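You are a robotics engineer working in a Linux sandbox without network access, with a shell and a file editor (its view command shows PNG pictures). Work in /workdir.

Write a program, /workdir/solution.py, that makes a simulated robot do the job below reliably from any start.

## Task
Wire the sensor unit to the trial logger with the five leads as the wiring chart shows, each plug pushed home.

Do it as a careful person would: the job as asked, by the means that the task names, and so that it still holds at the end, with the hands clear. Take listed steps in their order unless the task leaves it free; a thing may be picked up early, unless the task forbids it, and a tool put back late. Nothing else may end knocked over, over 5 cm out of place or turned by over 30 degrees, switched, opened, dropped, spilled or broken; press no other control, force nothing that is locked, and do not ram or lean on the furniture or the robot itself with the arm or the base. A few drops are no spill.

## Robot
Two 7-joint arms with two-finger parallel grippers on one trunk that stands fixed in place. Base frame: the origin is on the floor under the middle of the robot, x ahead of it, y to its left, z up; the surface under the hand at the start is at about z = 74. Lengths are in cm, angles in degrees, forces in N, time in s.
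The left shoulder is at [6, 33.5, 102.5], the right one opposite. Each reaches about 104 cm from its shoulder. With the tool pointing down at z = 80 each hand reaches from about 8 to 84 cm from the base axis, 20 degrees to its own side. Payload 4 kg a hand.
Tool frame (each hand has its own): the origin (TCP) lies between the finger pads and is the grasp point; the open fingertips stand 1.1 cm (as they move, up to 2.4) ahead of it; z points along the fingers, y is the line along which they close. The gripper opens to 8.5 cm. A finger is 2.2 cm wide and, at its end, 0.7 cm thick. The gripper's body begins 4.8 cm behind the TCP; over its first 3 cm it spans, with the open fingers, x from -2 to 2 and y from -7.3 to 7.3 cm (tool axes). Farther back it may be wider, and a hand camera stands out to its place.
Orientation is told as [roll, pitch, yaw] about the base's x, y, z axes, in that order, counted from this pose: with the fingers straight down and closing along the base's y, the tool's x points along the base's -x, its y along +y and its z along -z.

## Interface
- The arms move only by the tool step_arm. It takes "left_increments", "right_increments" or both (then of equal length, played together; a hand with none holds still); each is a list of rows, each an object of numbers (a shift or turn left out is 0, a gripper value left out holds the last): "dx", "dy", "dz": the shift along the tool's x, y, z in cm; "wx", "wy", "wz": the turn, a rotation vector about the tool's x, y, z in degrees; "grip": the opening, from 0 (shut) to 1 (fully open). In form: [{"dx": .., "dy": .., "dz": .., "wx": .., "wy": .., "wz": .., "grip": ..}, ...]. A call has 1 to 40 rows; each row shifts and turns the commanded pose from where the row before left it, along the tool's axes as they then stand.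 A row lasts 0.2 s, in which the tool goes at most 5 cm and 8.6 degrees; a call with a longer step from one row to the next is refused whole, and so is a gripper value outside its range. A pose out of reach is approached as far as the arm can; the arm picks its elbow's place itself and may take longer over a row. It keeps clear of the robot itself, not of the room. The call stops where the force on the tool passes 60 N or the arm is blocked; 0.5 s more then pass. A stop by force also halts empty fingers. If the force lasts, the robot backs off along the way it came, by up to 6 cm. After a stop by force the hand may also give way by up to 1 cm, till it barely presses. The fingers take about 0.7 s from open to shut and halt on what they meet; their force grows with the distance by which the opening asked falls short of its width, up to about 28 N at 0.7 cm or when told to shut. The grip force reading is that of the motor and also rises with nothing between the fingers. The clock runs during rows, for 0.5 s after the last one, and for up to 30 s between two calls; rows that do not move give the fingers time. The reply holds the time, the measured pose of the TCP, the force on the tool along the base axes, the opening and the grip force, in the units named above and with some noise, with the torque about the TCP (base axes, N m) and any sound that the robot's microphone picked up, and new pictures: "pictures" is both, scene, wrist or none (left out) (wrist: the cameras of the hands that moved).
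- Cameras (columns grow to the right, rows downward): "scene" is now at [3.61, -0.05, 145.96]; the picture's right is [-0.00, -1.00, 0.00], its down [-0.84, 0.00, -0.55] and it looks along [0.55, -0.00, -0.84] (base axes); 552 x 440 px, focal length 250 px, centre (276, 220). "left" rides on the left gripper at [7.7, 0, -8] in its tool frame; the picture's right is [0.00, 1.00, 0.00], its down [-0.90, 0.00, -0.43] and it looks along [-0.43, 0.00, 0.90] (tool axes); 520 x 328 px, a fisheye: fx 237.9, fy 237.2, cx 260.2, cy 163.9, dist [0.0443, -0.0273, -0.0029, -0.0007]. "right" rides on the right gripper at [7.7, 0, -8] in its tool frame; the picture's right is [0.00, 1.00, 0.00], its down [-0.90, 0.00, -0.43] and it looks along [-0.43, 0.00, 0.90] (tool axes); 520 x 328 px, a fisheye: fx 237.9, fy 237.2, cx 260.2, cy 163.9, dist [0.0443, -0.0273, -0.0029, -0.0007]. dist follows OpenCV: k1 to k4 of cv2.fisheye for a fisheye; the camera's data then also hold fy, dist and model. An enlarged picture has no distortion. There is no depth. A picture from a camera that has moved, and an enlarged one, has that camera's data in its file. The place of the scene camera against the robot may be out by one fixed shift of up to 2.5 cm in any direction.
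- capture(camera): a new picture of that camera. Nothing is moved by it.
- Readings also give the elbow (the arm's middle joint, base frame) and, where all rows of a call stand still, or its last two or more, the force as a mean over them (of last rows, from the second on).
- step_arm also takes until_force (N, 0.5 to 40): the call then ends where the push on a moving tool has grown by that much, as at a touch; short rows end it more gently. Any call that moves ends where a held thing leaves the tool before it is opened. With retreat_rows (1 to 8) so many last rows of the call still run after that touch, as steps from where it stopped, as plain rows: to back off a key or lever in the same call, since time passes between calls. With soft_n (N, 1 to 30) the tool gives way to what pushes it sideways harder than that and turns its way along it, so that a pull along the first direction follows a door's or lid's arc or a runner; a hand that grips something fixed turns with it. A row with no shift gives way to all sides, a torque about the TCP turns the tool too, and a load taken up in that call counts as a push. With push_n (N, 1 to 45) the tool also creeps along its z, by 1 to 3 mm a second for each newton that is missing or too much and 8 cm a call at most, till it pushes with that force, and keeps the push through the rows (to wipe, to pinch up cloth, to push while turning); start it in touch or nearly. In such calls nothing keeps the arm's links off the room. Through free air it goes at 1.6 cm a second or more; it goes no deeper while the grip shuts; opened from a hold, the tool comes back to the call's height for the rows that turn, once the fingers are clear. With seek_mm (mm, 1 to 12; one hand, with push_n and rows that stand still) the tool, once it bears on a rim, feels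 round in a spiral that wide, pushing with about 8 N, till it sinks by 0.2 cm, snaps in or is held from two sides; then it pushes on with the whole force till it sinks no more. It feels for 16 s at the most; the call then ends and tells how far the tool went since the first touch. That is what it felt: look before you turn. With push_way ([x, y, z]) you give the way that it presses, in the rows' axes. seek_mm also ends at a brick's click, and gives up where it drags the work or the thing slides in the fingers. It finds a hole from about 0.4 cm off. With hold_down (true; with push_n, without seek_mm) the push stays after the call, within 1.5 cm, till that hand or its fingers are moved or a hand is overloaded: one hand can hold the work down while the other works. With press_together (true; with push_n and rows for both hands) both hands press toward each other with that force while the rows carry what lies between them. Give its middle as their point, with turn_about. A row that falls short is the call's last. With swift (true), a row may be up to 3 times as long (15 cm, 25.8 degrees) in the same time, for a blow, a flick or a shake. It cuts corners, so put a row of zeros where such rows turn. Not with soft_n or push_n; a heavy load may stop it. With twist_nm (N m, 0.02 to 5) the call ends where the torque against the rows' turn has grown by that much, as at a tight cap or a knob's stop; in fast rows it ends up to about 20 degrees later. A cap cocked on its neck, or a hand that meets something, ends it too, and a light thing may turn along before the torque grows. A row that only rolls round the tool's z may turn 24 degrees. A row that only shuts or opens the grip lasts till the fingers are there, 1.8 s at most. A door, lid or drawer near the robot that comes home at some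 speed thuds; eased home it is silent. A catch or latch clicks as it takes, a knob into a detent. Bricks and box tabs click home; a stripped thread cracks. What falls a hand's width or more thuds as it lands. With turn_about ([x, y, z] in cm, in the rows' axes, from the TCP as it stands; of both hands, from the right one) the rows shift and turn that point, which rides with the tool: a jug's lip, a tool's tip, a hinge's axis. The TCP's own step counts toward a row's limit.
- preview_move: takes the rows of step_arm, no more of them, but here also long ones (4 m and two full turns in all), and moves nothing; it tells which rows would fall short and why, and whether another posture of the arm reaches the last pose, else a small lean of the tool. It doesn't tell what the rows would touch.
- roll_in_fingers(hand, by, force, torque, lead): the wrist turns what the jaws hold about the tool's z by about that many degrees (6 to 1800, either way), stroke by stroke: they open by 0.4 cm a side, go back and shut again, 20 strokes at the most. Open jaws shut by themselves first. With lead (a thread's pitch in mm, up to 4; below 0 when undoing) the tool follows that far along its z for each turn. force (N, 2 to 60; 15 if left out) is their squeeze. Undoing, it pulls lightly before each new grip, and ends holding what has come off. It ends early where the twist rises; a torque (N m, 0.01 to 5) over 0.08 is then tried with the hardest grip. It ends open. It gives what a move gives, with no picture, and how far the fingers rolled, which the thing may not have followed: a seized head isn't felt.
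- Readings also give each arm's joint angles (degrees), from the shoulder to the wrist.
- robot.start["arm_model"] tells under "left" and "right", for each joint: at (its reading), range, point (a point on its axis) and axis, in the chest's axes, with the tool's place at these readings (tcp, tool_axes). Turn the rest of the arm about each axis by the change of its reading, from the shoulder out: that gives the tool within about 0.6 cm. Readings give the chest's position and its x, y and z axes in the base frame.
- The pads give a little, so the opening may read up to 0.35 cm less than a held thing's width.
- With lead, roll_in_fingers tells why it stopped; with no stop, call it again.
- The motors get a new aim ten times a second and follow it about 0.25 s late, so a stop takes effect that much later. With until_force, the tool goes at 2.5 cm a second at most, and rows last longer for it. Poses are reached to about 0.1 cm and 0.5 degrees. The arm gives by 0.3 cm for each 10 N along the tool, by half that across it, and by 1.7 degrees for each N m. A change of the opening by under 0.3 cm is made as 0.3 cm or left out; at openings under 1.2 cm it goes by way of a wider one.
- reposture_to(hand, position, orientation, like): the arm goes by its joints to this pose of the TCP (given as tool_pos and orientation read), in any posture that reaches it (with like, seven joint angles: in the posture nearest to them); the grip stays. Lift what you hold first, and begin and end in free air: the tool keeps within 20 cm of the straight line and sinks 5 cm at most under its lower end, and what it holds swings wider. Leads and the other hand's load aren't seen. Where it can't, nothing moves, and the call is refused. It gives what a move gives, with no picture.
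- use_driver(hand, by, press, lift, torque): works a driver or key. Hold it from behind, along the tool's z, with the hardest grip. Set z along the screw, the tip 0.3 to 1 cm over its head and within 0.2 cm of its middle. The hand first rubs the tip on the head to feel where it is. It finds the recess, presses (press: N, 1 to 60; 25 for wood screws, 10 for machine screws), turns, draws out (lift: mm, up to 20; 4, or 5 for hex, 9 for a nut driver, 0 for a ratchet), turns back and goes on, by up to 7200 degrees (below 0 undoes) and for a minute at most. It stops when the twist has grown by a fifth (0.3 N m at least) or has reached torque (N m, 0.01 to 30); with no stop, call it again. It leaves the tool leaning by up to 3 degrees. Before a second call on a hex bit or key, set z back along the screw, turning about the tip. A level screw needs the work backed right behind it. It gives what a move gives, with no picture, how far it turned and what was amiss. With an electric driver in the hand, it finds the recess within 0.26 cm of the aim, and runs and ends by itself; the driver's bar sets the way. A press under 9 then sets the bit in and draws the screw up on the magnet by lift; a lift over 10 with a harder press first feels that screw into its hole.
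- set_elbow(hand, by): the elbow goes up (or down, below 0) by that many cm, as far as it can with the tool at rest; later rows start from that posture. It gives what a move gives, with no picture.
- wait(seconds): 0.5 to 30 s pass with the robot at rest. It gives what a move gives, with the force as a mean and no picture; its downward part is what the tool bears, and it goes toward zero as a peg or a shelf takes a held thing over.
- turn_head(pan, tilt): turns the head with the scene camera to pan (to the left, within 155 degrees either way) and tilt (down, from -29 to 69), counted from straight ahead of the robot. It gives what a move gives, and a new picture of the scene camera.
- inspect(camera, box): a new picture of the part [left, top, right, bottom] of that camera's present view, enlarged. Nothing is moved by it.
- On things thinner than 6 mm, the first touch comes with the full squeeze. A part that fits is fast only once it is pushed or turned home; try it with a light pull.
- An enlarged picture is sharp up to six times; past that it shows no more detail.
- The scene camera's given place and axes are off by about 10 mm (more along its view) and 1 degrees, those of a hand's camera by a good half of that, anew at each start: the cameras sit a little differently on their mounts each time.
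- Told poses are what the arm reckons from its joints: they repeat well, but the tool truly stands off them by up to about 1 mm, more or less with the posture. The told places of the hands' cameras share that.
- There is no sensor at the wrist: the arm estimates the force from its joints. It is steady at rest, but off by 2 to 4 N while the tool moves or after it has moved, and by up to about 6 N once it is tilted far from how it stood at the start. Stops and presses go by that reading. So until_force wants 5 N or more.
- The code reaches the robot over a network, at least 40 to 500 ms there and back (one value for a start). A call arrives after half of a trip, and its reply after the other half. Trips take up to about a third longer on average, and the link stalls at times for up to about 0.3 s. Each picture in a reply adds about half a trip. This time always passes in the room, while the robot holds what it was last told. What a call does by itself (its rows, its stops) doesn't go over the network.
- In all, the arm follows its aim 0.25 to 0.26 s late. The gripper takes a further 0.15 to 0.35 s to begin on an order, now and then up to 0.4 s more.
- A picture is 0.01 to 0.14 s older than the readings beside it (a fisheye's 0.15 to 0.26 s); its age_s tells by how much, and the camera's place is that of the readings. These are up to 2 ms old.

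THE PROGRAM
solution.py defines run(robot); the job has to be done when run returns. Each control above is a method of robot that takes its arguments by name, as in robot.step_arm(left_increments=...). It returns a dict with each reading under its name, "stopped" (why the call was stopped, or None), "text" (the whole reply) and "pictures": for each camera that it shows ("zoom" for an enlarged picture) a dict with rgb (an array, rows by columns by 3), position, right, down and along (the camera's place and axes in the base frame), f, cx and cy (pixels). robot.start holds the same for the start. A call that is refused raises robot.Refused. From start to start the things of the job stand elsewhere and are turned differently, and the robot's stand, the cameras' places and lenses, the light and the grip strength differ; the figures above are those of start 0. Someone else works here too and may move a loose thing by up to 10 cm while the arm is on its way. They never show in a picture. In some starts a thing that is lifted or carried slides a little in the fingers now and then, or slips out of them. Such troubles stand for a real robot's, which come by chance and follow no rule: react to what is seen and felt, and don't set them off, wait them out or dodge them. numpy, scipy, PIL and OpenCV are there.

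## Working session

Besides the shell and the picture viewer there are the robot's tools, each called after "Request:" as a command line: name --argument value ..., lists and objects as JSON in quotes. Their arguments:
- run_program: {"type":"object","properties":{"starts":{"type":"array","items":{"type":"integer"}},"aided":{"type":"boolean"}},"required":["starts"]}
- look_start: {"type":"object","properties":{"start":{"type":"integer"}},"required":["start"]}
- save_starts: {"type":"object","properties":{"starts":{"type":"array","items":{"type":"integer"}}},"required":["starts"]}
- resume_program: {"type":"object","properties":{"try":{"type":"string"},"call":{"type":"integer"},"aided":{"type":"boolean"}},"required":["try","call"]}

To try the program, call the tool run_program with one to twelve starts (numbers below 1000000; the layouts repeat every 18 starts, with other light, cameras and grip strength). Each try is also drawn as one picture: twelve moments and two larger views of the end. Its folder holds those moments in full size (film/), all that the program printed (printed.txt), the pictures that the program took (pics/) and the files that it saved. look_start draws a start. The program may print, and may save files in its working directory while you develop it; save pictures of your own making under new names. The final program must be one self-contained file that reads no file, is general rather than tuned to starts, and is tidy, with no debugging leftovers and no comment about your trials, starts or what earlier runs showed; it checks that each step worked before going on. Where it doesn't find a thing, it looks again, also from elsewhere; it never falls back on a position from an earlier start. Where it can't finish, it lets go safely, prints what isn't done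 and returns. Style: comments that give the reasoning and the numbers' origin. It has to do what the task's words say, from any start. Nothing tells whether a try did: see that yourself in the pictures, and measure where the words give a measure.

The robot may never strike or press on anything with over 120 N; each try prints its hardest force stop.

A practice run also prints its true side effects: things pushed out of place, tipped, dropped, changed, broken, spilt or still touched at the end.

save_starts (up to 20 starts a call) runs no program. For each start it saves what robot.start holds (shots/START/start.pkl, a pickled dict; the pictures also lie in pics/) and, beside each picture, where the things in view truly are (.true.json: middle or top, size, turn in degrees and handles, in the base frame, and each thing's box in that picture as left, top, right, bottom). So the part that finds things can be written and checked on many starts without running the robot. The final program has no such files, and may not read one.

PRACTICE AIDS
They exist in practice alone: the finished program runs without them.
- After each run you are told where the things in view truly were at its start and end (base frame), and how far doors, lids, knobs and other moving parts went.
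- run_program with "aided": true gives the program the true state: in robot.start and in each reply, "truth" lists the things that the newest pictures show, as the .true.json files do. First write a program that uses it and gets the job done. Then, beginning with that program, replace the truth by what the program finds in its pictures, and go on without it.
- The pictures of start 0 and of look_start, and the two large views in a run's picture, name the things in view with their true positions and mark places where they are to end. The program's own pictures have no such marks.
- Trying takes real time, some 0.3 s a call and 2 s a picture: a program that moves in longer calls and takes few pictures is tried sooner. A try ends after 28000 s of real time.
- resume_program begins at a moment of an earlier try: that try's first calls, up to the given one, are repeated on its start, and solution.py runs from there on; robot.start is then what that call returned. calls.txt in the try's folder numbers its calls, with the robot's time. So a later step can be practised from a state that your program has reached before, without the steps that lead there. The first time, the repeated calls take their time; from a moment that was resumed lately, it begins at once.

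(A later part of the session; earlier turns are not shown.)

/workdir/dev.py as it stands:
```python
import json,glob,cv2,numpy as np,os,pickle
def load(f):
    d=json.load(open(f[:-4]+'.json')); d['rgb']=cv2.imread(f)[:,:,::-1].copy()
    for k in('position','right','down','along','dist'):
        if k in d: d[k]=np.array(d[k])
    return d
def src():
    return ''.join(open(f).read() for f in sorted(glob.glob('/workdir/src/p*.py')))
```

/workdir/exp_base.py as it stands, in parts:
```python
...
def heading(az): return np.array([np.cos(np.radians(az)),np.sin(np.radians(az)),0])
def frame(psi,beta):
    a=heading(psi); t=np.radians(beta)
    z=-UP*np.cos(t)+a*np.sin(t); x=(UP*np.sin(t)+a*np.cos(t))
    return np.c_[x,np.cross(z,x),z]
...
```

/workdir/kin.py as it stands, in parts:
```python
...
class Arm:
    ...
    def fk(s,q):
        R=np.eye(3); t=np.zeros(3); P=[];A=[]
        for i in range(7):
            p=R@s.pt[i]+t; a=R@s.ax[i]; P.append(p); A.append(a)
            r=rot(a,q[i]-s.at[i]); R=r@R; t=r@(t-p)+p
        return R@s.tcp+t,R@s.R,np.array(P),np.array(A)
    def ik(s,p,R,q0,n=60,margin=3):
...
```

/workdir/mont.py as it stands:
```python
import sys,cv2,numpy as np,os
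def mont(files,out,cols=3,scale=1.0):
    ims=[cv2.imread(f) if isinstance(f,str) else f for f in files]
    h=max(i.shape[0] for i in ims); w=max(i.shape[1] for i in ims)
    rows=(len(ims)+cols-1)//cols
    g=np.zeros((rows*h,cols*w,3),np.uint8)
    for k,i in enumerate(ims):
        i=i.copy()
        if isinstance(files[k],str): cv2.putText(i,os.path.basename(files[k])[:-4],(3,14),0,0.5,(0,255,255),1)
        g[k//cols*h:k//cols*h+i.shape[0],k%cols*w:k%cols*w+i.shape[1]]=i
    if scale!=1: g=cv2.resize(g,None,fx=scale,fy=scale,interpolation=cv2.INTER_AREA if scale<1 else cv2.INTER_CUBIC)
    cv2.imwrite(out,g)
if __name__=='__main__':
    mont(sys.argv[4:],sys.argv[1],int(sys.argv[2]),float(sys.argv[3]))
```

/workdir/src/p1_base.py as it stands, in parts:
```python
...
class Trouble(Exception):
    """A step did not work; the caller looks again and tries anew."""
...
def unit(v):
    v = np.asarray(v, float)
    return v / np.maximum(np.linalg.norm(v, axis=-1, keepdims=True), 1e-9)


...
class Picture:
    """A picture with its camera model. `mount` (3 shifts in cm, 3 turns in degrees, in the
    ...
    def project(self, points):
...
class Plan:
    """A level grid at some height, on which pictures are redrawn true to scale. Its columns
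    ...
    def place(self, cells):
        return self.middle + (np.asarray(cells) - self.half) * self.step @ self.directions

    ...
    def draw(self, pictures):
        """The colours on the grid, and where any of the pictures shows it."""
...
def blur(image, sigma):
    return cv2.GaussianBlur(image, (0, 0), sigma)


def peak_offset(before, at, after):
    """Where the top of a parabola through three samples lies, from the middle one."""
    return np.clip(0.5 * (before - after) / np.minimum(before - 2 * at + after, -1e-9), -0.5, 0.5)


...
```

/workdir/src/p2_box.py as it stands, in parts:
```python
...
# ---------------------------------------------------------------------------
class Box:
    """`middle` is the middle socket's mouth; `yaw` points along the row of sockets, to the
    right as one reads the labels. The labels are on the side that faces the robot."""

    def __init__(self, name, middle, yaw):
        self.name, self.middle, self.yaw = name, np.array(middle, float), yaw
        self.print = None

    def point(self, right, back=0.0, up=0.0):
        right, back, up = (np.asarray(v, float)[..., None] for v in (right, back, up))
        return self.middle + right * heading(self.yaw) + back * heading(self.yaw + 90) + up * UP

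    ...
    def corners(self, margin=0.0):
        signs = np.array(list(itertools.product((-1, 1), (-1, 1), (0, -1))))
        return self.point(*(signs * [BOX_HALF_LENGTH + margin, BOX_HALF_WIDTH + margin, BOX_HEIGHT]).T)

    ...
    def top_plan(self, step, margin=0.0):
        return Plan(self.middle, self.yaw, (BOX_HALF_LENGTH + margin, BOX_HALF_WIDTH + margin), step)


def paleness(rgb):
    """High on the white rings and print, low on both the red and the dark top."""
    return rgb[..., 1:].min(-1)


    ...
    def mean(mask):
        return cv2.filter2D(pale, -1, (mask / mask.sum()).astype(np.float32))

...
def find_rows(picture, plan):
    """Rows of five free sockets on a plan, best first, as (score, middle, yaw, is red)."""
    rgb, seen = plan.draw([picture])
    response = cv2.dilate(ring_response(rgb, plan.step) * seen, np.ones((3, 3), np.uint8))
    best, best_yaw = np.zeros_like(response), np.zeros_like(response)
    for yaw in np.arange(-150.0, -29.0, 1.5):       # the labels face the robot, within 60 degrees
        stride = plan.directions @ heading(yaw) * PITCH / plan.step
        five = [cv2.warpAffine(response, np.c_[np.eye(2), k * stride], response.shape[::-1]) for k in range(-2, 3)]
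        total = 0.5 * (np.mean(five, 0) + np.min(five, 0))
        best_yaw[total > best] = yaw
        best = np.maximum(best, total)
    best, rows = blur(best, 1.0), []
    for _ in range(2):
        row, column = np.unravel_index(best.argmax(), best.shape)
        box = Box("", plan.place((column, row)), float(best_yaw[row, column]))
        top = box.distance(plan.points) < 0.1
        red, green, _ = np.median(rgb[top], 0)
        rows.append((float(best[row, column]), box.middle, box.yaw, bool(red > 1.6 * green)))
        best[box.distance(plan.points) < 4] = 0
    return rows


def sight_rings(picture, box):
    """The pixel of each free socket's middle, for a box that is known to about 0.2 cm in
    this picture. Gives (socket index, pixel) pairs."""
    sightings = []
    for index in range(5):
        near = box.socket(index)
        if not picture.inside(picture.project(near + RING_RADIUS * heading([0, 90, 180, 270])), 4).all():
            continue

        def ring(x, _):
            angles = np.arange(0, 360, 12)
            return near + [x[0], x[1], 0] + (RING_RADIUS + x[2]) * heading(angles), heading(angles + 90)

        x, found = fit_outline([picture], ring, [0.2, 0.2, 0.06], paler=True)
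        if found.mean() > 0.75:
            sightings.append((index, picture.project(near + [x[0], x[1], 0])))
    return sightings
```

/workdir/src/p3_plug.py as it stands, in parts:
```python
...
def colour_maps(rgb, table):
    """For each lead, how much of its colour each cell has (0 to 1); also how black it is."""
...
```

View /workdir/v/a.png

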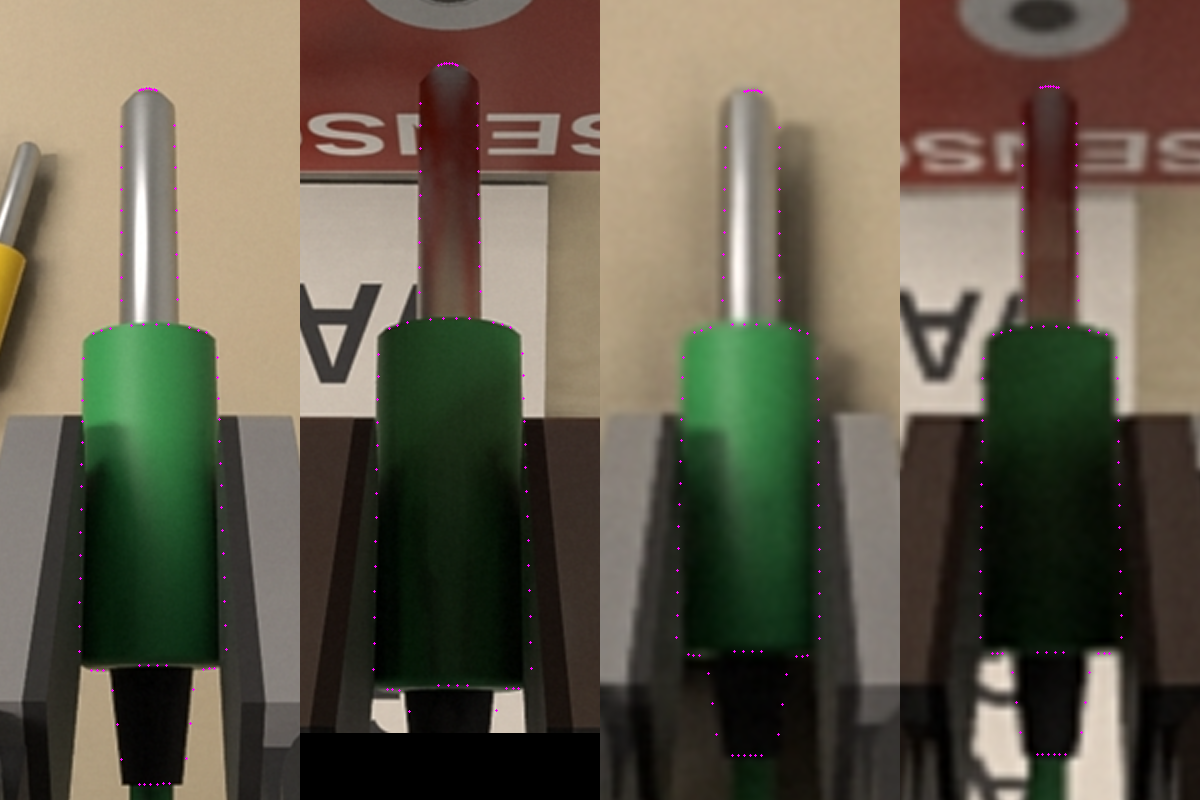

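```bash
cd /workdir && cat > t_post.py <<'EOF'
from kin import *
from exp_base import frame,heading
import sys
st=pickle.load(open('shots/0/start.pkl','rb'))
hand=sys.argv[1]; S=1 if hand=='left' else -1
A=Arm(st,hand); print(A.rng.T)
park=np.array([36,S*54,104,S*90,10.])
rng=np.random.default_rng(0)
cands=[]
for k in range(150):
    q=A.ik(park[:3],frame(*park[3:]),rng.uniform(A.rng[:,0]*0.7,A.rng[:,1]*0.7))
    if q is not None and q[5]>0 and abs(q[4])<90 and q[1]>0:
        e=A.fk(q)[2][3]
        if e[2]>115 and all(np.abs(q-c).max()>14 for c in cands): cands.append(q)
def run(q,way):
    a=park; m=1e9; low=1e9
    for b in way:
        n=int(max(1,np.linalg.norm(b[:3]-a[:3])/6,np.hypot(*(b[3:]-a[3:]))/12))
        for k in range(1,n+1):
            c=a+(b-a)*k/n; q=A.ik(c[:3],frame(*c[3:]),q,n=25)
            if q is None: return None
            P=A.fk(q)[2]; m=min(m,np.min(np.minimum(q-A.rng[:,0],A.rng[:,1]-q))); low=min(low,P[3,2])
        a=b
    return m,low,q
cases=[]
for k in range(40):
    p=np.array([rng.uniform(25,58),S*rng.uniform(5,45),77]); az=S*rng.uniform(50,130)
    so=np.array([rng.uniform(54,73),S*rng.uniform(-5,30),83]); ia=rng.uniform(-22,22)
    cases.append([np.r_[p+[0,0,14],az,50],np.r_[p,az,50],np.r_[p+[0,0,14],az,50],np.r_[so-heading(ia)*14+[0,0,9],S*180+ia,-40],np.r_[so-heading(ia)*2,S*180+ia,-40]])
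for q in sorted(cands,key=lambda q:A.fk(q)[2][3,1]):
    r=[run(q,w) for w in cases]; ok=[x for x in r if x]
    print(q.round().astype(int),'elbow',A.fk(q)[2][3].round(),len(ok),'margin>10:',sum(x[0]>10 for x in ok),'low elbow',min([x[1] for x in ok]+[999]).round() if ok else '',np.median([x[2] for x in ok],0).round() if ok else '',flush=True)
EOF
python3 t_post.py left > v/l.txt & python3 t_post.py right > v/r.txt; wait; cat v/l.txt v/r.txt
```

```text
[[-175. -126. -175.    2. -175. -117. -175.]
 [ 175.  126.  175.  145.  175.  117.  175.]]
[ 36  40 109 105 -35  81 -12] elbow [ 29.  18. 134.] 21 margin>10: 7 low elbow 84.0 [  66.   92.  103.  109. -116.   76. -136.]
[ 29  53 121 104 -46  94   2] elbow [ 37.  18. 127.] 21 margin>10: 0 low elbow 79.0 [  65.   98.  110.  109. -117.   82. -139.]
[ 18  67 134 104 -54 112  15] elbow [ 43.  23. 119.] 19 margin>10: 0 low elbow 79.0 [  65.   96.  108.  111. -116.   84. -136.]
[ 38  12  79 105  -5  67 -48] elbow [ 14.  28. 143.] 21 margin>10: 14 low elbow 104.0 [  64.   58.   60.  109. -106.   34. -111.]
[ 26   7  61 104   2  66 -56] elbow [ 12.  31. 144.] 22 margin>10: 8 low elbow 104.0 [  33.   44.   19.  109.  -56.   -6. -159.]
[  4   5  35 104   6  67 -61] elbow [ 10.  33. 144.] 22 margin>10: 4 low elbow 104.0 [  38.   44.   14.  108.  -41.   -7. -163.]
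[-11   5  19 103   8  67 -63] elbow [ 10.  34. 144.] 22 margin>10: 3 low elbow 104.0 [  39.   44.   14.  108.  -38.   -7. -163.]
[-24   5   4 103   9  67 -65] elbow [  9.  35. 144.] 22 margin>10: 2 low elbow 104.0 [  39.   44.   14.  108.  -37.   -7. -163.]
[-47   6 -21 102  12  68 -69] elbow [  9.  37. 144.] 22 margin>10: 0 low elbow 104.0 [  39.   44.   14.  108.  -37.   -7. -169.]
[-73  10 -52 102  19  69 -75] elbow [  7.  40. 144.] 21 margin>10: 0 low elbow 104.0 [  37.   44.   14.  108.  -35.   -6. -169.]
[-83  15 -69 101  25  72 -82] elbow [  6.  44. 143.] 21 margin>10: 0 low elbow 104.0 [  37.   44.   14.  108.  -35.   -6. -169.]
[[-175. -126. -175.    2. -175. -117. -175.]
 [ 175.  126.  175.  145.  175.  117.  175.]]
[-84  15 -69 101  25  72 -82] elbow [  6. -44. 143.] 26 margin>10: 0 low elbow 105.0 [  42.   44.   18.  108.  -40.   -5. -168.]
[-73  10 -52 102  19  69 -75] elbow [  7. -40. 144.] 26 margin>10: 0 low elbow 105.0 [  42.   44.   18.  108.  -40.   -5. -168.]
[-47   6 -21 102  12  68 -69] elbow [  9. -37. 144.] 27 margin>10: 0 low elbow 105.0 [  43.   45.   19.  107.  -42.   -4. -167.]
[-24   5   4 103   9  67 -65] elbow [  9. -35. 144.] 28 margin>10: 0 low elbow 105.0 [  42.   44.   18.  108.  -40.   -5. -167.]
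[-11   5  19 103   8  67 -63] elbow [ 10. -34. 144.] 28 margin>10: 1 low elbow 105.0 [  42.   45.   18.  108.  -43.   -5. -166.]
[  4   5  36 104   6  67 -61] elbow [ 10. -33. 144.] 28 margin>10: 3 low elbow 105.0 [  42.   45.   18.  108.  -43.   -5. -164.]
[ 26   7  61 104   2  66 -56] elbow [ 12. -31. 144.] 28 margin>10: 12 low elbow 105.0 [  42.   44.   20.  108.  -57.   -3. -155.]
[ 38  12  79 105  -5  67 -48] elbow [ 14. -28. 143.] 27 margin>10: 15 low elbow 105.0 [  65.   59.   66.  108. -105.   30. -118.]
[ 18  67 134 104 -54 112  15] elbow [ 43. -23. 119.] 26 margin>10: 0 low elbow 79.0 [  69.  101.  113.  109. -118.   83. -145.]
[ 29  53 120 104 -46  94   2] elbow [ 37. -18. 127.] 27 margin>10: 0 low elbow 79.0 [  68.  100.  112.  108. -117.   83. -145.]
[ 36  40 109 105 -35  81 -12] elbow [ 29. -18. 134.] 27 margin>10: 8 low elbow 84.0 [  68.   95.  106.  108. -115.   76. -140.]
```

```bash
cd /workdir && cat > t_post2.py <<'EOF'
from kin import *
from exp_base import frame,heading
st=pickle.load(open('shots/0/start.pkl','rb'))
A=Arm(st,'left'); S=1
rng=np.random.default_rng(0)
def anyik(c):
    best=None
    for k in range(14):
        q=A.ik(c[:3],frame(*c[3:]),rng.uniform(A.rng[:,0]*0.7,A.rng[:,1]*0.7),n=40)
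        if q is not None and A.fk(q)[2][3,2]>92:
            m=np.min(np.minimum(q-A.rng[:,0],A.rng[:,1]-q))
            if best is None or m>best[0]: best=(m,q)
    return best
park=np.array([36,S*54,104,S*90,10.]); q0=np.array([38,12,79,105,-5,67,-48.])
def run(q,way):
    a=park
    for i,b in enumerate(way):
        n=int(max(1,np.linalg.norm(b[:3]-a[:3])/6,np.hypot(*(b[3:]-a[3:]))/12))
        for k in range(1,n+1):
            c=a+(b-a)*k/n; qn=A.ik(c[:3],frame(*c[3:]),q,n=40)
            if qn is None: return i,k/n,q
            q=qn
        a=b
    return None
for k in range(30):
    p=np.array([rng.uniform(25,58),S*rng.uniform(5,45),77]); az=S*rng.uniform(50,130)
    so=np.array([rng.uniform(54,73),S*rng.uniform(-5,30),83]); ia=rng.uniform(-22,22)
    way=[np.r_[p+[0,0,14],az,50],np.r_[p,az,50],np.r_[p+[0,0,14],az,50],np.r_[so-heading(ia)*14+[0,0,9],S*180+ia,-40],np.r_[so-heading(ia)*2,S*180+ia,-40]]
    r=run(q0,way)
    if r:
        b=anyik(way[r[0]]); print(way[r[0]].round(),'seg',r[0],round(r[1],2),r[2].round().astype(int),'any',b and (round(b[0]),b[1].round().astype(int)))
EOF
python3 t_post2.py
```

```text
[ 53.   6.  91. 108.  50.] seg 0 1.0 [  59   69   66   50  -19  109 -115] any None
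[ 56.   8.  91. 117.  50.] seg 0 0.88 [  59   63   69   65  -19   99 -110] any None
[ 41.  24.  92. 186. -40.] seg 3 0.92 [  83   21   84  135  -62   29 -118] any None
[ 41.  -3.  92. 197. -40.] seg 3 0.91 [ 101   56   91  108  -60   58 -172] any (43, array([ 73,  33,   6, 102,  48,  53,  62]))
[ 46.   1.  92. 189. -40.] seg 3 1.0 [ 103   55   91  116  -64   45 -166] any (35, array([-75, -60, -94, 110, 126, -38, -13]))
[ 45.  20.  92. 170. -40.] seg 3 1.0 [  75   15   70  138  -76   20 -100] any None
[ 57.   8.  91. 113.  50.] seg 0 1.0 [  51   71   63   39  -19  114 -118] any None
[35. 38. 91. 57. 50.] seg 0 1.0 [ 92  28  93 141  20  26 -85] any None
[ 42.  12.  92. 158. -40.] seg 3 1.0 [  93   20   80  137  -74   25 -104] any (4, array([ -85,  -31,  -96,  141, -110,   31,  -81]))
[ 56.   6.  92. 195. -40.] seg 3 1.0 [  86   53   84  109  -64   42 -165] any (42, array([  18,   40,  -42,  103, -100,  -62, -118]))
```

```bash
cd /workdir && cat >> src/p2_box.py <<'EOF'


def print_of(rgb, seen, step):
    """The rings and lettering on a plan, without the shading."""
    pale = np.log(paleness(rgb) + 15)
    return (blur(pale, 0.15 / step) - blur(pale, 0.9 / step)) * cv2.erode(seen.astype(np.float32), np.ones((7, 7)))


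def track_box(pictures, box, shift, turn):
    """Where the box's top matches its remembered print best, within `shift` cm and `turn` degrees
    of where it was. The print still shows when plugs fill the sockets. Gives (box, match)."""
    step = PRINT_STEP
    plan = box.top_plan(step, shift + BOX_HALF_LENGTH * np.sin(np.radians(turn)) + 0.5)
    image = print_of(*plan.draw(pictures), step)
    angles = np.arange(-turn, turn + 0.1, 1.5)
    turns = [cv2.getRotationMatrix2D(tuple(map(float, plan.half)), -angle, 1) for angle in angles]
    match = np.array([cv2.matchTemplate(cv2.warpAffine(image, m, image.shape[::-1]), box.print, cv2.TM_CCOEFF_NORMED)
                      for m in turns])
    inner = match[1:-1, 1:-1, 1:-1]
    best = np.array(np.unravel_index(inner.argmax(), inner.shape)) + 1
    offset = [peak_offset(*(match[tuple(best + k * d)] for k in (-1, 0, 1))) for d in np.eye(3, dtype=int)]
    cell = (best + offset)[:0:-1] + np.array(box.print.shape[::-1]) // 2
    middle = plan.place(cv2.invertAffineTransform(turns[best[0]]) @ [*cell, 1])
    return box.moved(middle, box.yaw + angles[best[0]] + 1.5 * offset[0]), float(inner.max())
EOF
python3 - <<'EOF'
s=open('/workdir/src/p2_box.py').read()
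s=s.replace('''class Box:''','''PRINT_STEP = 0.15        # cm a cell; the lettering's strokes are about this wide


class Box:''')
s=s.replace('''    def __init__(self, name, middle, yaw):
        self.name, self.middle, self.yaw = name, np.array(middle, float), yaw
        self.print = None
''','''    def __init__(self, middle, yaw, print_=None):
        self.middle, self.yaw, self.print = np.array(middle, float), float(yaw), print_

    def moved(self, middle, yaw):
        return Box(middle, yaw, self.print)

    def learn_print(self, pictures):
        self.print = print_of(*self.top_plan(PRINT_STEP, -0.4).draw(pictures), PRINT_STEP)
''')
s=s.replace('Box("", plan.place','Box(plan.place')
s=s.replace('"""Rows of five free sockets on a plan, best first, as (score, middle, yaw, is red)."""','"""The two best rows of five free sockets on a plan, as (score, box, whether it is red)."""')
s=s.replace("rows.append((float(best[row, column]), box.middle, box.yaw, bool(red > 1.6 * green)))","rows.append((float(best[row, column]), box, bool(red > 1.6 * green)))")
s=s.replace("[0.2, 0.2, 0.06]","[0.25, 0.25, 0.06]")
open('/workdir/src/p2_box.py','w').write(s)
EOF
cat > src/p4_chart.py <<'EOF'


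# ---------------------------------------------------------------------------
# The wiring chart. Each row has a sensor label, a swatch in the lead's colour and a logger label.
# The words are set in the same type as on the boxes, so they are matched as shapes.
# ---------------------------------------------------------------------------
def find_swatches(picture, table, boxes):
    """The corners (top left, top right, bottom right, bottom left) of the four coloured swatches."""
    maps = colour_maps(picture.rgb, table)
    allowed = np.ones(picture.rgb.shape[:2], np.uint8)
    for box in boxes:
        cv2.fillConvexPoly(allowed, cv2.convexHull(picture.project(box.corners(0.5)).astype(np.int32)), 0)
    pixels_per_cm = picture.focal[0] / np.linalg.norm(boxes[0].middle - picture.position)
    colours, patches = COLOURS[:4], []
    for colour in colours:
        mask = cv2.morphologyEx((maps[colour] > 0.4) * allowed, cv2.MORPH_CLOSE, np.ones((3, 5), np.uint8))
        quads = []
        for contour in cv2.findContours(mask, cv2.RETR_EXTERNAL, cv2.CHAIN_APPROX_NONE)[0]:
            points = contour[:, 0].astype(float)
            quad = points[(points @ np.array([[-1, -1], [1, -1], [1, 1], [-1, 1]]).T).argmax(0)]
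            if cv2.contourArea(contour) > max(15 * pixels_per_cm ** 2, 0.6 * cv2.contourArea(np.float32(quad))):
                quads.append(quad)
        patches.append(quads)
    # The swatches stand in one column; other coloured things in the room do not.
    columns = sorted(itertools.product(*patches), key=lambda quads: np.std(quads, 0).sum())
    if not columns:
        raise Trouble("the chart's swatches are not in view")
    return dict(zip(colours, columns[0]))


def word_shape(ink):
    """The word in a strip (ink high), cut to its size and scaled to a common one; None if blank."""
    paper, full = np.percentile(ink, [40, 98])
    ink = np.clip((ink - paper) / max(full - paper, 1e-3), 0, 1).astype(np.float32)
    _, _, stats, _ = cv2.connectedComponentsWithStats((ink > 0.5).astype(np.uint8))
    height = len(ink)
    letters = np.array([(x, y, x + w, y + h) for x, y, w, h, _ in stats[1:] if y > 0 and y + h < height < 5 * h])
    if len(letters) == 0:
        return None
    (left, top), (right, bottom) = letters[:, :2].min(0), letters[:, 2:].max(0)
    shape = blur(cv2.resize(ink[top:bottom, left:right], (96, 24), interpolation=cv2.INTER_AREA), 1.6).ravel()
    return unit(shape - shape.mean())


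def read_labels(pictures, box):
    """The shapes of the five words in front of a box's sockets."""
    plans = [Plan(box.point((index - 2) * PITCH, -2.6), box.yaw, (1.95, 1.1), 0.03) for index in range(5)]
    shapes = [word_shape(paleness(plan.draw(pictures)[0])) for plan in plans]
    if any(shape is None for shape in shapes):
        raise Trouble("a socket's label is not legible")
    return np.array(shapes)


def match_words(words, labels):
    """Which label each word is, and the worst of the five likenesses. What all five have in
    common (such as a leading "CH") is taken off first, so that only their differences count."""
    if any(word is None for word in words):
        return None, -1.0
    likeness = unit(words - np.mean(words, 0)) @ unit(labels - labels.mean(0)).T
    rows, order = linear_sum_assignment(-likeness)
    return order, likeness[rows, order].min()


def read_chart(picture, swatches, labels):
    """For each lead's colour, its socket's index on the sensor unit and on the logger."""
    colours = sorted(swatches, key=lambda colour: swatches[colour][:, 1].mean())
    ends = np.array([[(swatches[c][0] + swatches[c][3]) / 2, (swatches[c][1] + swatches[c][2]) / 2] for c in colours])
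    # The white swatch does not stand out from the card: its row is the one left over. The chart
    # is redrawn square for each place that this row might have, and the words decide.
    width, pitch, readings = 240, 80, []
    for white in range(5):
        rows = [row for row in range(5) if row != white]
        square = np.array([[(width, (row + 0.5) * pitch), (2 * width, (row + 0.5) * pitch)] for row in rows])
        homography, _ = cv2.findHomography(ends.reshape(-1, 2), square.reshape(-1, 2))
        ink = -cv2.warpPerspective(picture.rgb, homography, (3 * width, 5 * pitch)).mean(2).reshape(5, pitch, -1)
        strips = (ink[:, :, int(0.22 * width):int(0.98 * width)], ink[:, :, int(2.03 * width):int(2.65 * width)])
        orders, likenesses = zip(*(match_words([word_shape(row) for row in strip], words)
                                   for strip, words in zip(strips, labels)))
        readings.append((min(likenesses), colours[:white] + ["white"] + colours[white:], orders))
    likeness, colours, orders = max(readings, key=lambda reading: reading[0])
    if likeness < 0.5:
        raise Trouble("the chart's words do not match the labels")
    return {colour: (int(orders[0][row]), int(orders[1][row])) for row, colour in enumerate(colours)}, likeness
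EOF
cat > t_chart.py <<'EOF'
from dev import *
exec(src())
import time
for run in sorted(glob.glob('runs/010*')):
    fs=sorted(glob.glob(run+'/pics/*.png'))
    sc=Picture(load(fs[3])); zs=[f for f in fs if 'zoom' in f]
    rows=find_rows(sc,Plan([62,0,78.8],-90,(60,32),0.2))
    z=Picture(load(zs[0]))
    rows=find_rows(z,Plan((rows[0][1].middle+rows[1][1].middle)/2,-90,(32,20),0.15)); rows.sort(key=lambda r:not r[2])
    boxes=[r[1] for r in rows]
    table=np.median(Plan([45,0,74],-90,(40,10),1).draw([sc])[0].reshape(-1,3),0)
    sw=find_swatches(sc,table,boxes); print(run,{c:q.mean(0).round() for c,q in sw.items()})
    labs=[]
    for k,b in enumerate(boxes):
        b.learn_print([z]); out=[]
        for f in zs[4+5*k:9+5*k]:
            t=time.time(); nb,m=track_box([Picture(load(f))],b,5,6); out.append((round(m,2),nb.middle[:2].round(1).tolist(),round(nb.yaw,1),len(sight_rings(Picture(load(f)),nb))))
        print('  ',out)
        t=time.time(); nb,m=track_box([z],b.moved(b.middle+[7,-6,0],b.yaw+20),12,36); print('   far',m,nb.middle-b.middle,nb.yaw-b.yaw,time.time()-t)
        labs.append(read_labels([z],b))
    ch=Picture(load(zs[1]))
    try: print(read_chart(ch,find_swatches(ch,table,boxes),labs))
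    except Trouble as e: print(e)
EOF
python3 t_chart.py
```

```text
Traceback (most recent call last):
  File "/workdir/t_chart.py", line 12, in <module>
    sw=find_swatches(sc,table,boxes); print(run,{c:q.mean(0).round() for c,q in sw.items()})
  File "<string>", line 477, in find_swatches
Trouble: the chart's swatches are not in view
```

```bash
cd /workdir && cat > t_c2.py <<'EOF'
from dev import *
exec(src())
from mont import mont
ims=[]
for run in sorted(glob.glob('runs/010*')):
    fs=sorted(glob.glob(run+'/pics/*.png')); zs=[f for f in fs if 'zoom' in f]
    sc=Picture(load(fs[3]))
    table=np.median(Plan([45,0,74],-90,(40,10),1).draw([sc])[0].reshape(-1,3),0)
    p=Picture(load(zs[1])); m=colour_maps(p.rgb,table)
    ims+= [p.rgb[:,:,::-1].astype(np.uint8), (np.dstack([m['blue'],m['green']+m['yellow'],m['red']+m['yellow']]).clip(0,1)*255).astype(np.uint8)]
mont(ims,'v/a.png',4,0.7)
EOF
python3 t_c2.py
```

```text
(no output)
```

View /workdir/v/a.png

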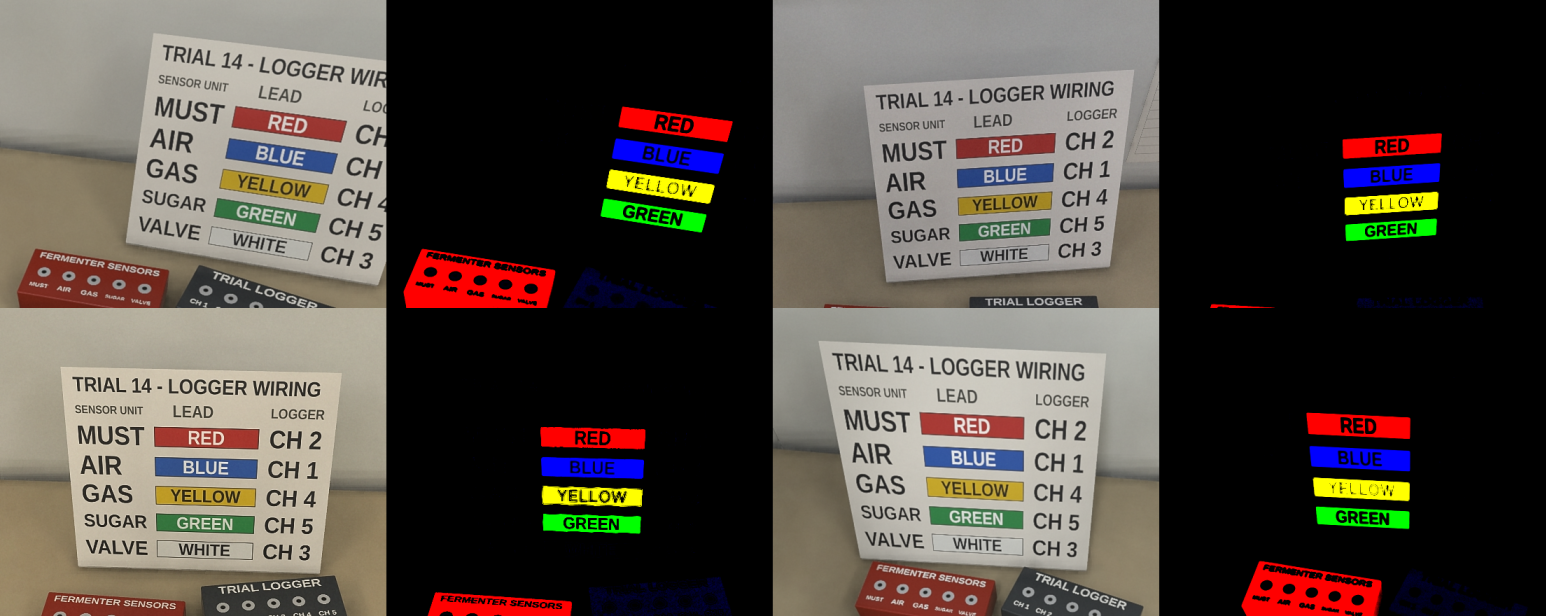

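```bash
cd /workdir && python3 - <<'EOF'
s=open('src/p4_chart.py').read()
s=s.replace('''        mask = cv2.morphologyEx((maps[colour] > 0.4) * allowed, cv2.MORPH_CLOSE, np.ones((3, 5), np.uint8))
''','''        mask = cv2.morphologyEx((maps[colour] > 0.6) * allowed, cv2.MORPH_CLOSE, bridge)
''')
s=s.replace('''    colours, patches = COLOURS[:4], []
''','''    bridge = np.ones((3, 2 * int(5 * pixels_per_cm) + 1), np.uint8)     # across the word on a swatch
    colours, patches = COLOURS[:4], []
''')
open('src/p4_chart.py','w').write(s)
EOF
python3 t_chart.py
```

```text
runs/010_start18 {'red': array([358.,  77.]), 'blue': array([355.,  91.]), 'yellow': array([352., 104.]), 'green': array([349., 117.])}
   [(0.91, [72.4, 17.0], -93.2, 5), (0.89, [71.7, 17.5], -92.9, 5), (0.93, [71.0, 17.1], -93.0, 5), (0.88, [71.5, 16.4], -92.7, 5), (0.86, [72.7, 17.0], -93.3, 5)]
   far 0.9578034281730652 [-0.00570424 -0.00387011  0.        ] 0.5046894298866391 0.24661684036254883
   [(0.93, [71.4, -8.5], -104.6, 5), (0.87, [70.2, -8.4], -104.6, 5), (0.86, [70.3, -7.4], -104.3, 5), (0.9, [71.4, -7.5], -104.4, 5), (0.89, [71.3, -7.4], -104.5, 5)]
   far 0.932273805141449 [-0.00194249 -0.00927825  0.        ] 0.2965131849050522 0.23269152641296387
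the chart's words do not match the labels
runs/010_start19 {'red': array([300.,  94.]), 'blue': array([300., 106.]), 'yellow': array([298., 118.]), 'green': array([299., 129.])}
   [(0.75, [56.3, 7.6], -98.6, 5), (0.79, [56.7, 8.5], -98.8, 5), (0.79, [55.9, 9.0], -98.4, 5), (0.82, [55.5, 8.1], -98.3, 5), (0.78, [56.2, 7.6], -99.0, 5)]
   far 0.9617440700531006 [ 0.00365204 -0.00397216  0.        ] 0.41271039843559265 0.15798711776733398
   [(0.39, [56.7, -17.7], -93.6, 5), (0.32, [56.7, -17.0], -92.9, 5), (0.32, [57.4, -16.8], -92.8, 5), (0.31, [57.8, -9.3], -92.7, 3), (0.41, [56.8, -17.5], -93.2, 5)]
   far 0.9494185447692871 [ 0.00469996 -0.01319836  0.        ] 0.4796993210911751 0.17557430267333984
({'red': (0, 1), 'blue': (1, 0), 'yellow': (2, 3), 'green': (3, 4), 'white': (4, 2)}, np.float64(0.581288740446575))
runs/010_start20 {'red': array([273.,  96.]), 'blue': array([273., 110.]), 'yellow': array([272., 123.]), 'green': array([273., 136.])}
   [(0.84, [60.1, 18.4], -93.2, 5), (0.86, [59.7, 18.5], -93.1, 5), (0.89, [59.6, 18.2], -93.1, 5), (0.84, [59.7, 18.2], -93.0, 5), (0.83, [60.1, 18.2], -92.8, 5)]
   far 0.9330248236656189 [0.00450105 0.00303906 0.        ] 0.5327842347323895 0.26255178451538086
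   [(0.69, [63.9, -7.2], -81.4, 5), (0.77, [63.8, -6.4], -81.6, 5), (0.82, [64.6, -6.3], -81.5, 5), (0.79, [64.6, -7.0], -81.3, 5), (0.4, [63.5, -7.3], -82.1, 5)]
   far 0.9302231669425964 [ 0.00212327 -0.0146786   0.        ] 0.6056046038866043 0.14995551109313965
the chart's words do not match the labels
runs/010_start30 {'red': array([243.,  54.]), 'blue': array([244.,  70.]), 'yellow': array([244.,  84.]), 'green': array([245.,  98.])}
   [(0.84, [57.5, 26.5], -94.4, 5), (0.81, [57.5, 26.9], -94.6, 5), (0.81, [57.5, 26.9], -95.1, 5), (0.82, [57.4, 26.9], -95.0, 4), (0.75, [57.6, 26.3], -94.3, 5)]
   far 0.9680452346801758 [-0.00017933 -0.00659187  0.        ] 0.3516934961080551 0.23611831665039062
   [(0.82, [57.3, 1.7], -106.8, 5), (0.9, [56.7, 1.3], -106.7, 5), (0.92, [56.3, 1.7], -106.7, 5), (0.89, [56.7, 2.0], -106.8, 5), (0.7, [57.5, 1.9], -106.9, 5)]
   far 0.9454159140586853 [-0.00271876 -0.01152286  0.        ] 0.22406333684921265 0.27852296829223633
({'red': (0, 1), 'blue': (1, 0), 'yellow': (2, 3), 'green': (3, 4), 'white': (4, 2)}, np.float64(0.571095174952587))
```

```bash
cd /workdir && cat > t_c3.py <<'EOF'
from dev import *
exec(src())
from mont import mont
ims=[]
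_m=match_words
def match_words(w,l):
    o,k=_m(w,l)
    if o is not None and k>0.15:
        f=lambda a:np.hstack([cv2.normalize(x.reshape(24,96),None,0,255,cv2.NORM_MINMAX).astype(np.uint8) for x in a])
        ims.append(cv2.cvtColor(np.vstack([f(w),f(l[o])]),8))
        L=(unit(w-np.mean(w,0))@unit(l-l.mean(0)).T)[:,o]; print(np.diag(L).round(2),(L-np.eye(5)*9).max(1).round(2))
    return o,k
for run in sorted(glob.glob('runs/010*')):
    fs=sorted(glob.glob(run+'/pics/*.png'))
    sc=Picture(load(fs[3])); zs=[f for f in fs if 'zoom' in f]
    rows=find_rows(sc,Plan([62,0,78.8],-90,(60,32),0.2))
    z=Picture(load(zs[0]))
    rows=find_rows(z,Plan((rows[0][1].middle+rows[1][1].middle)/2,-90,(32,20),0.15)); rows.sort(key=lambda r:not r[2])
    boxes=[r[1] for r in rows]
    table=np.median(Plan([45,0,74],-90,(40,10),1).draw([sc])[0].reshape(-1,3),0)
    labs=[]
    for k,b in enumerate(boxes):
        b.learn_print([z]); p=Picture(load(zs[4+5*k+1])); nb,m=track_box([p],b,5,6)
        labs.append(read_labels([p],nb))
    ch=Picture(load(zs[1]))
    try: print(read_chart(ch,find_swatches(ch,table,boxes),labs))
    except Trouble as e: print(e)
mont(ims,'v/a.png',2,1.6)
EOF
python3 t_c3.py
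```

```text
[0.94 0.95 0.95 0.94 0.91] [-0.09 -0.12 -0.15 -0.22 -0.12]
the chart's words do not match the labels
[0.94 0.94 0.96 0.91 0.9 ] [-0.12 -0.12 -0.17 -0.18 -0.09]
[0.91 0.9  0.94 0.88 0.88] [ 0.25 -0.05 -0.17  0.09  0.27]
({'red': (0, 1), 'blue': (1, 0), 'yellow': (2, 3), 'green': (3, 4), 'white': (4, 2)}, np.float64(0.8779320807304676))
[0.98 0.98 0.98 0.96 0.96] [-0.15 -0.13 -0.18 -0.21 -0.14]
[0.84 0.88 0.92 0.79 0.9 ] [ 0.15 -0.09 -0.06  0.27  0.36]
({'red': (0, 1), 'blue': (1, 0), 'yellow': (2, 3), 'green': (3, 4), 'white': (4, 2)}, np.float64(0.7873843966752565))
[0.95 0.96 0.98 0.96 0.95] [-0.11 -0.15 -0.17 -0.21 -0.11]
[0.92 0.83 0.87 0.88 0.79] [ 0.09  0.02 -0.19  0.09  0.36]
({'red': (0, 1), 'blue': (1, 0), 'yellow': (2, 3), 'green': (3, 4), 'white': (4, 2)}, np.float64(0.7947651644300253))
```

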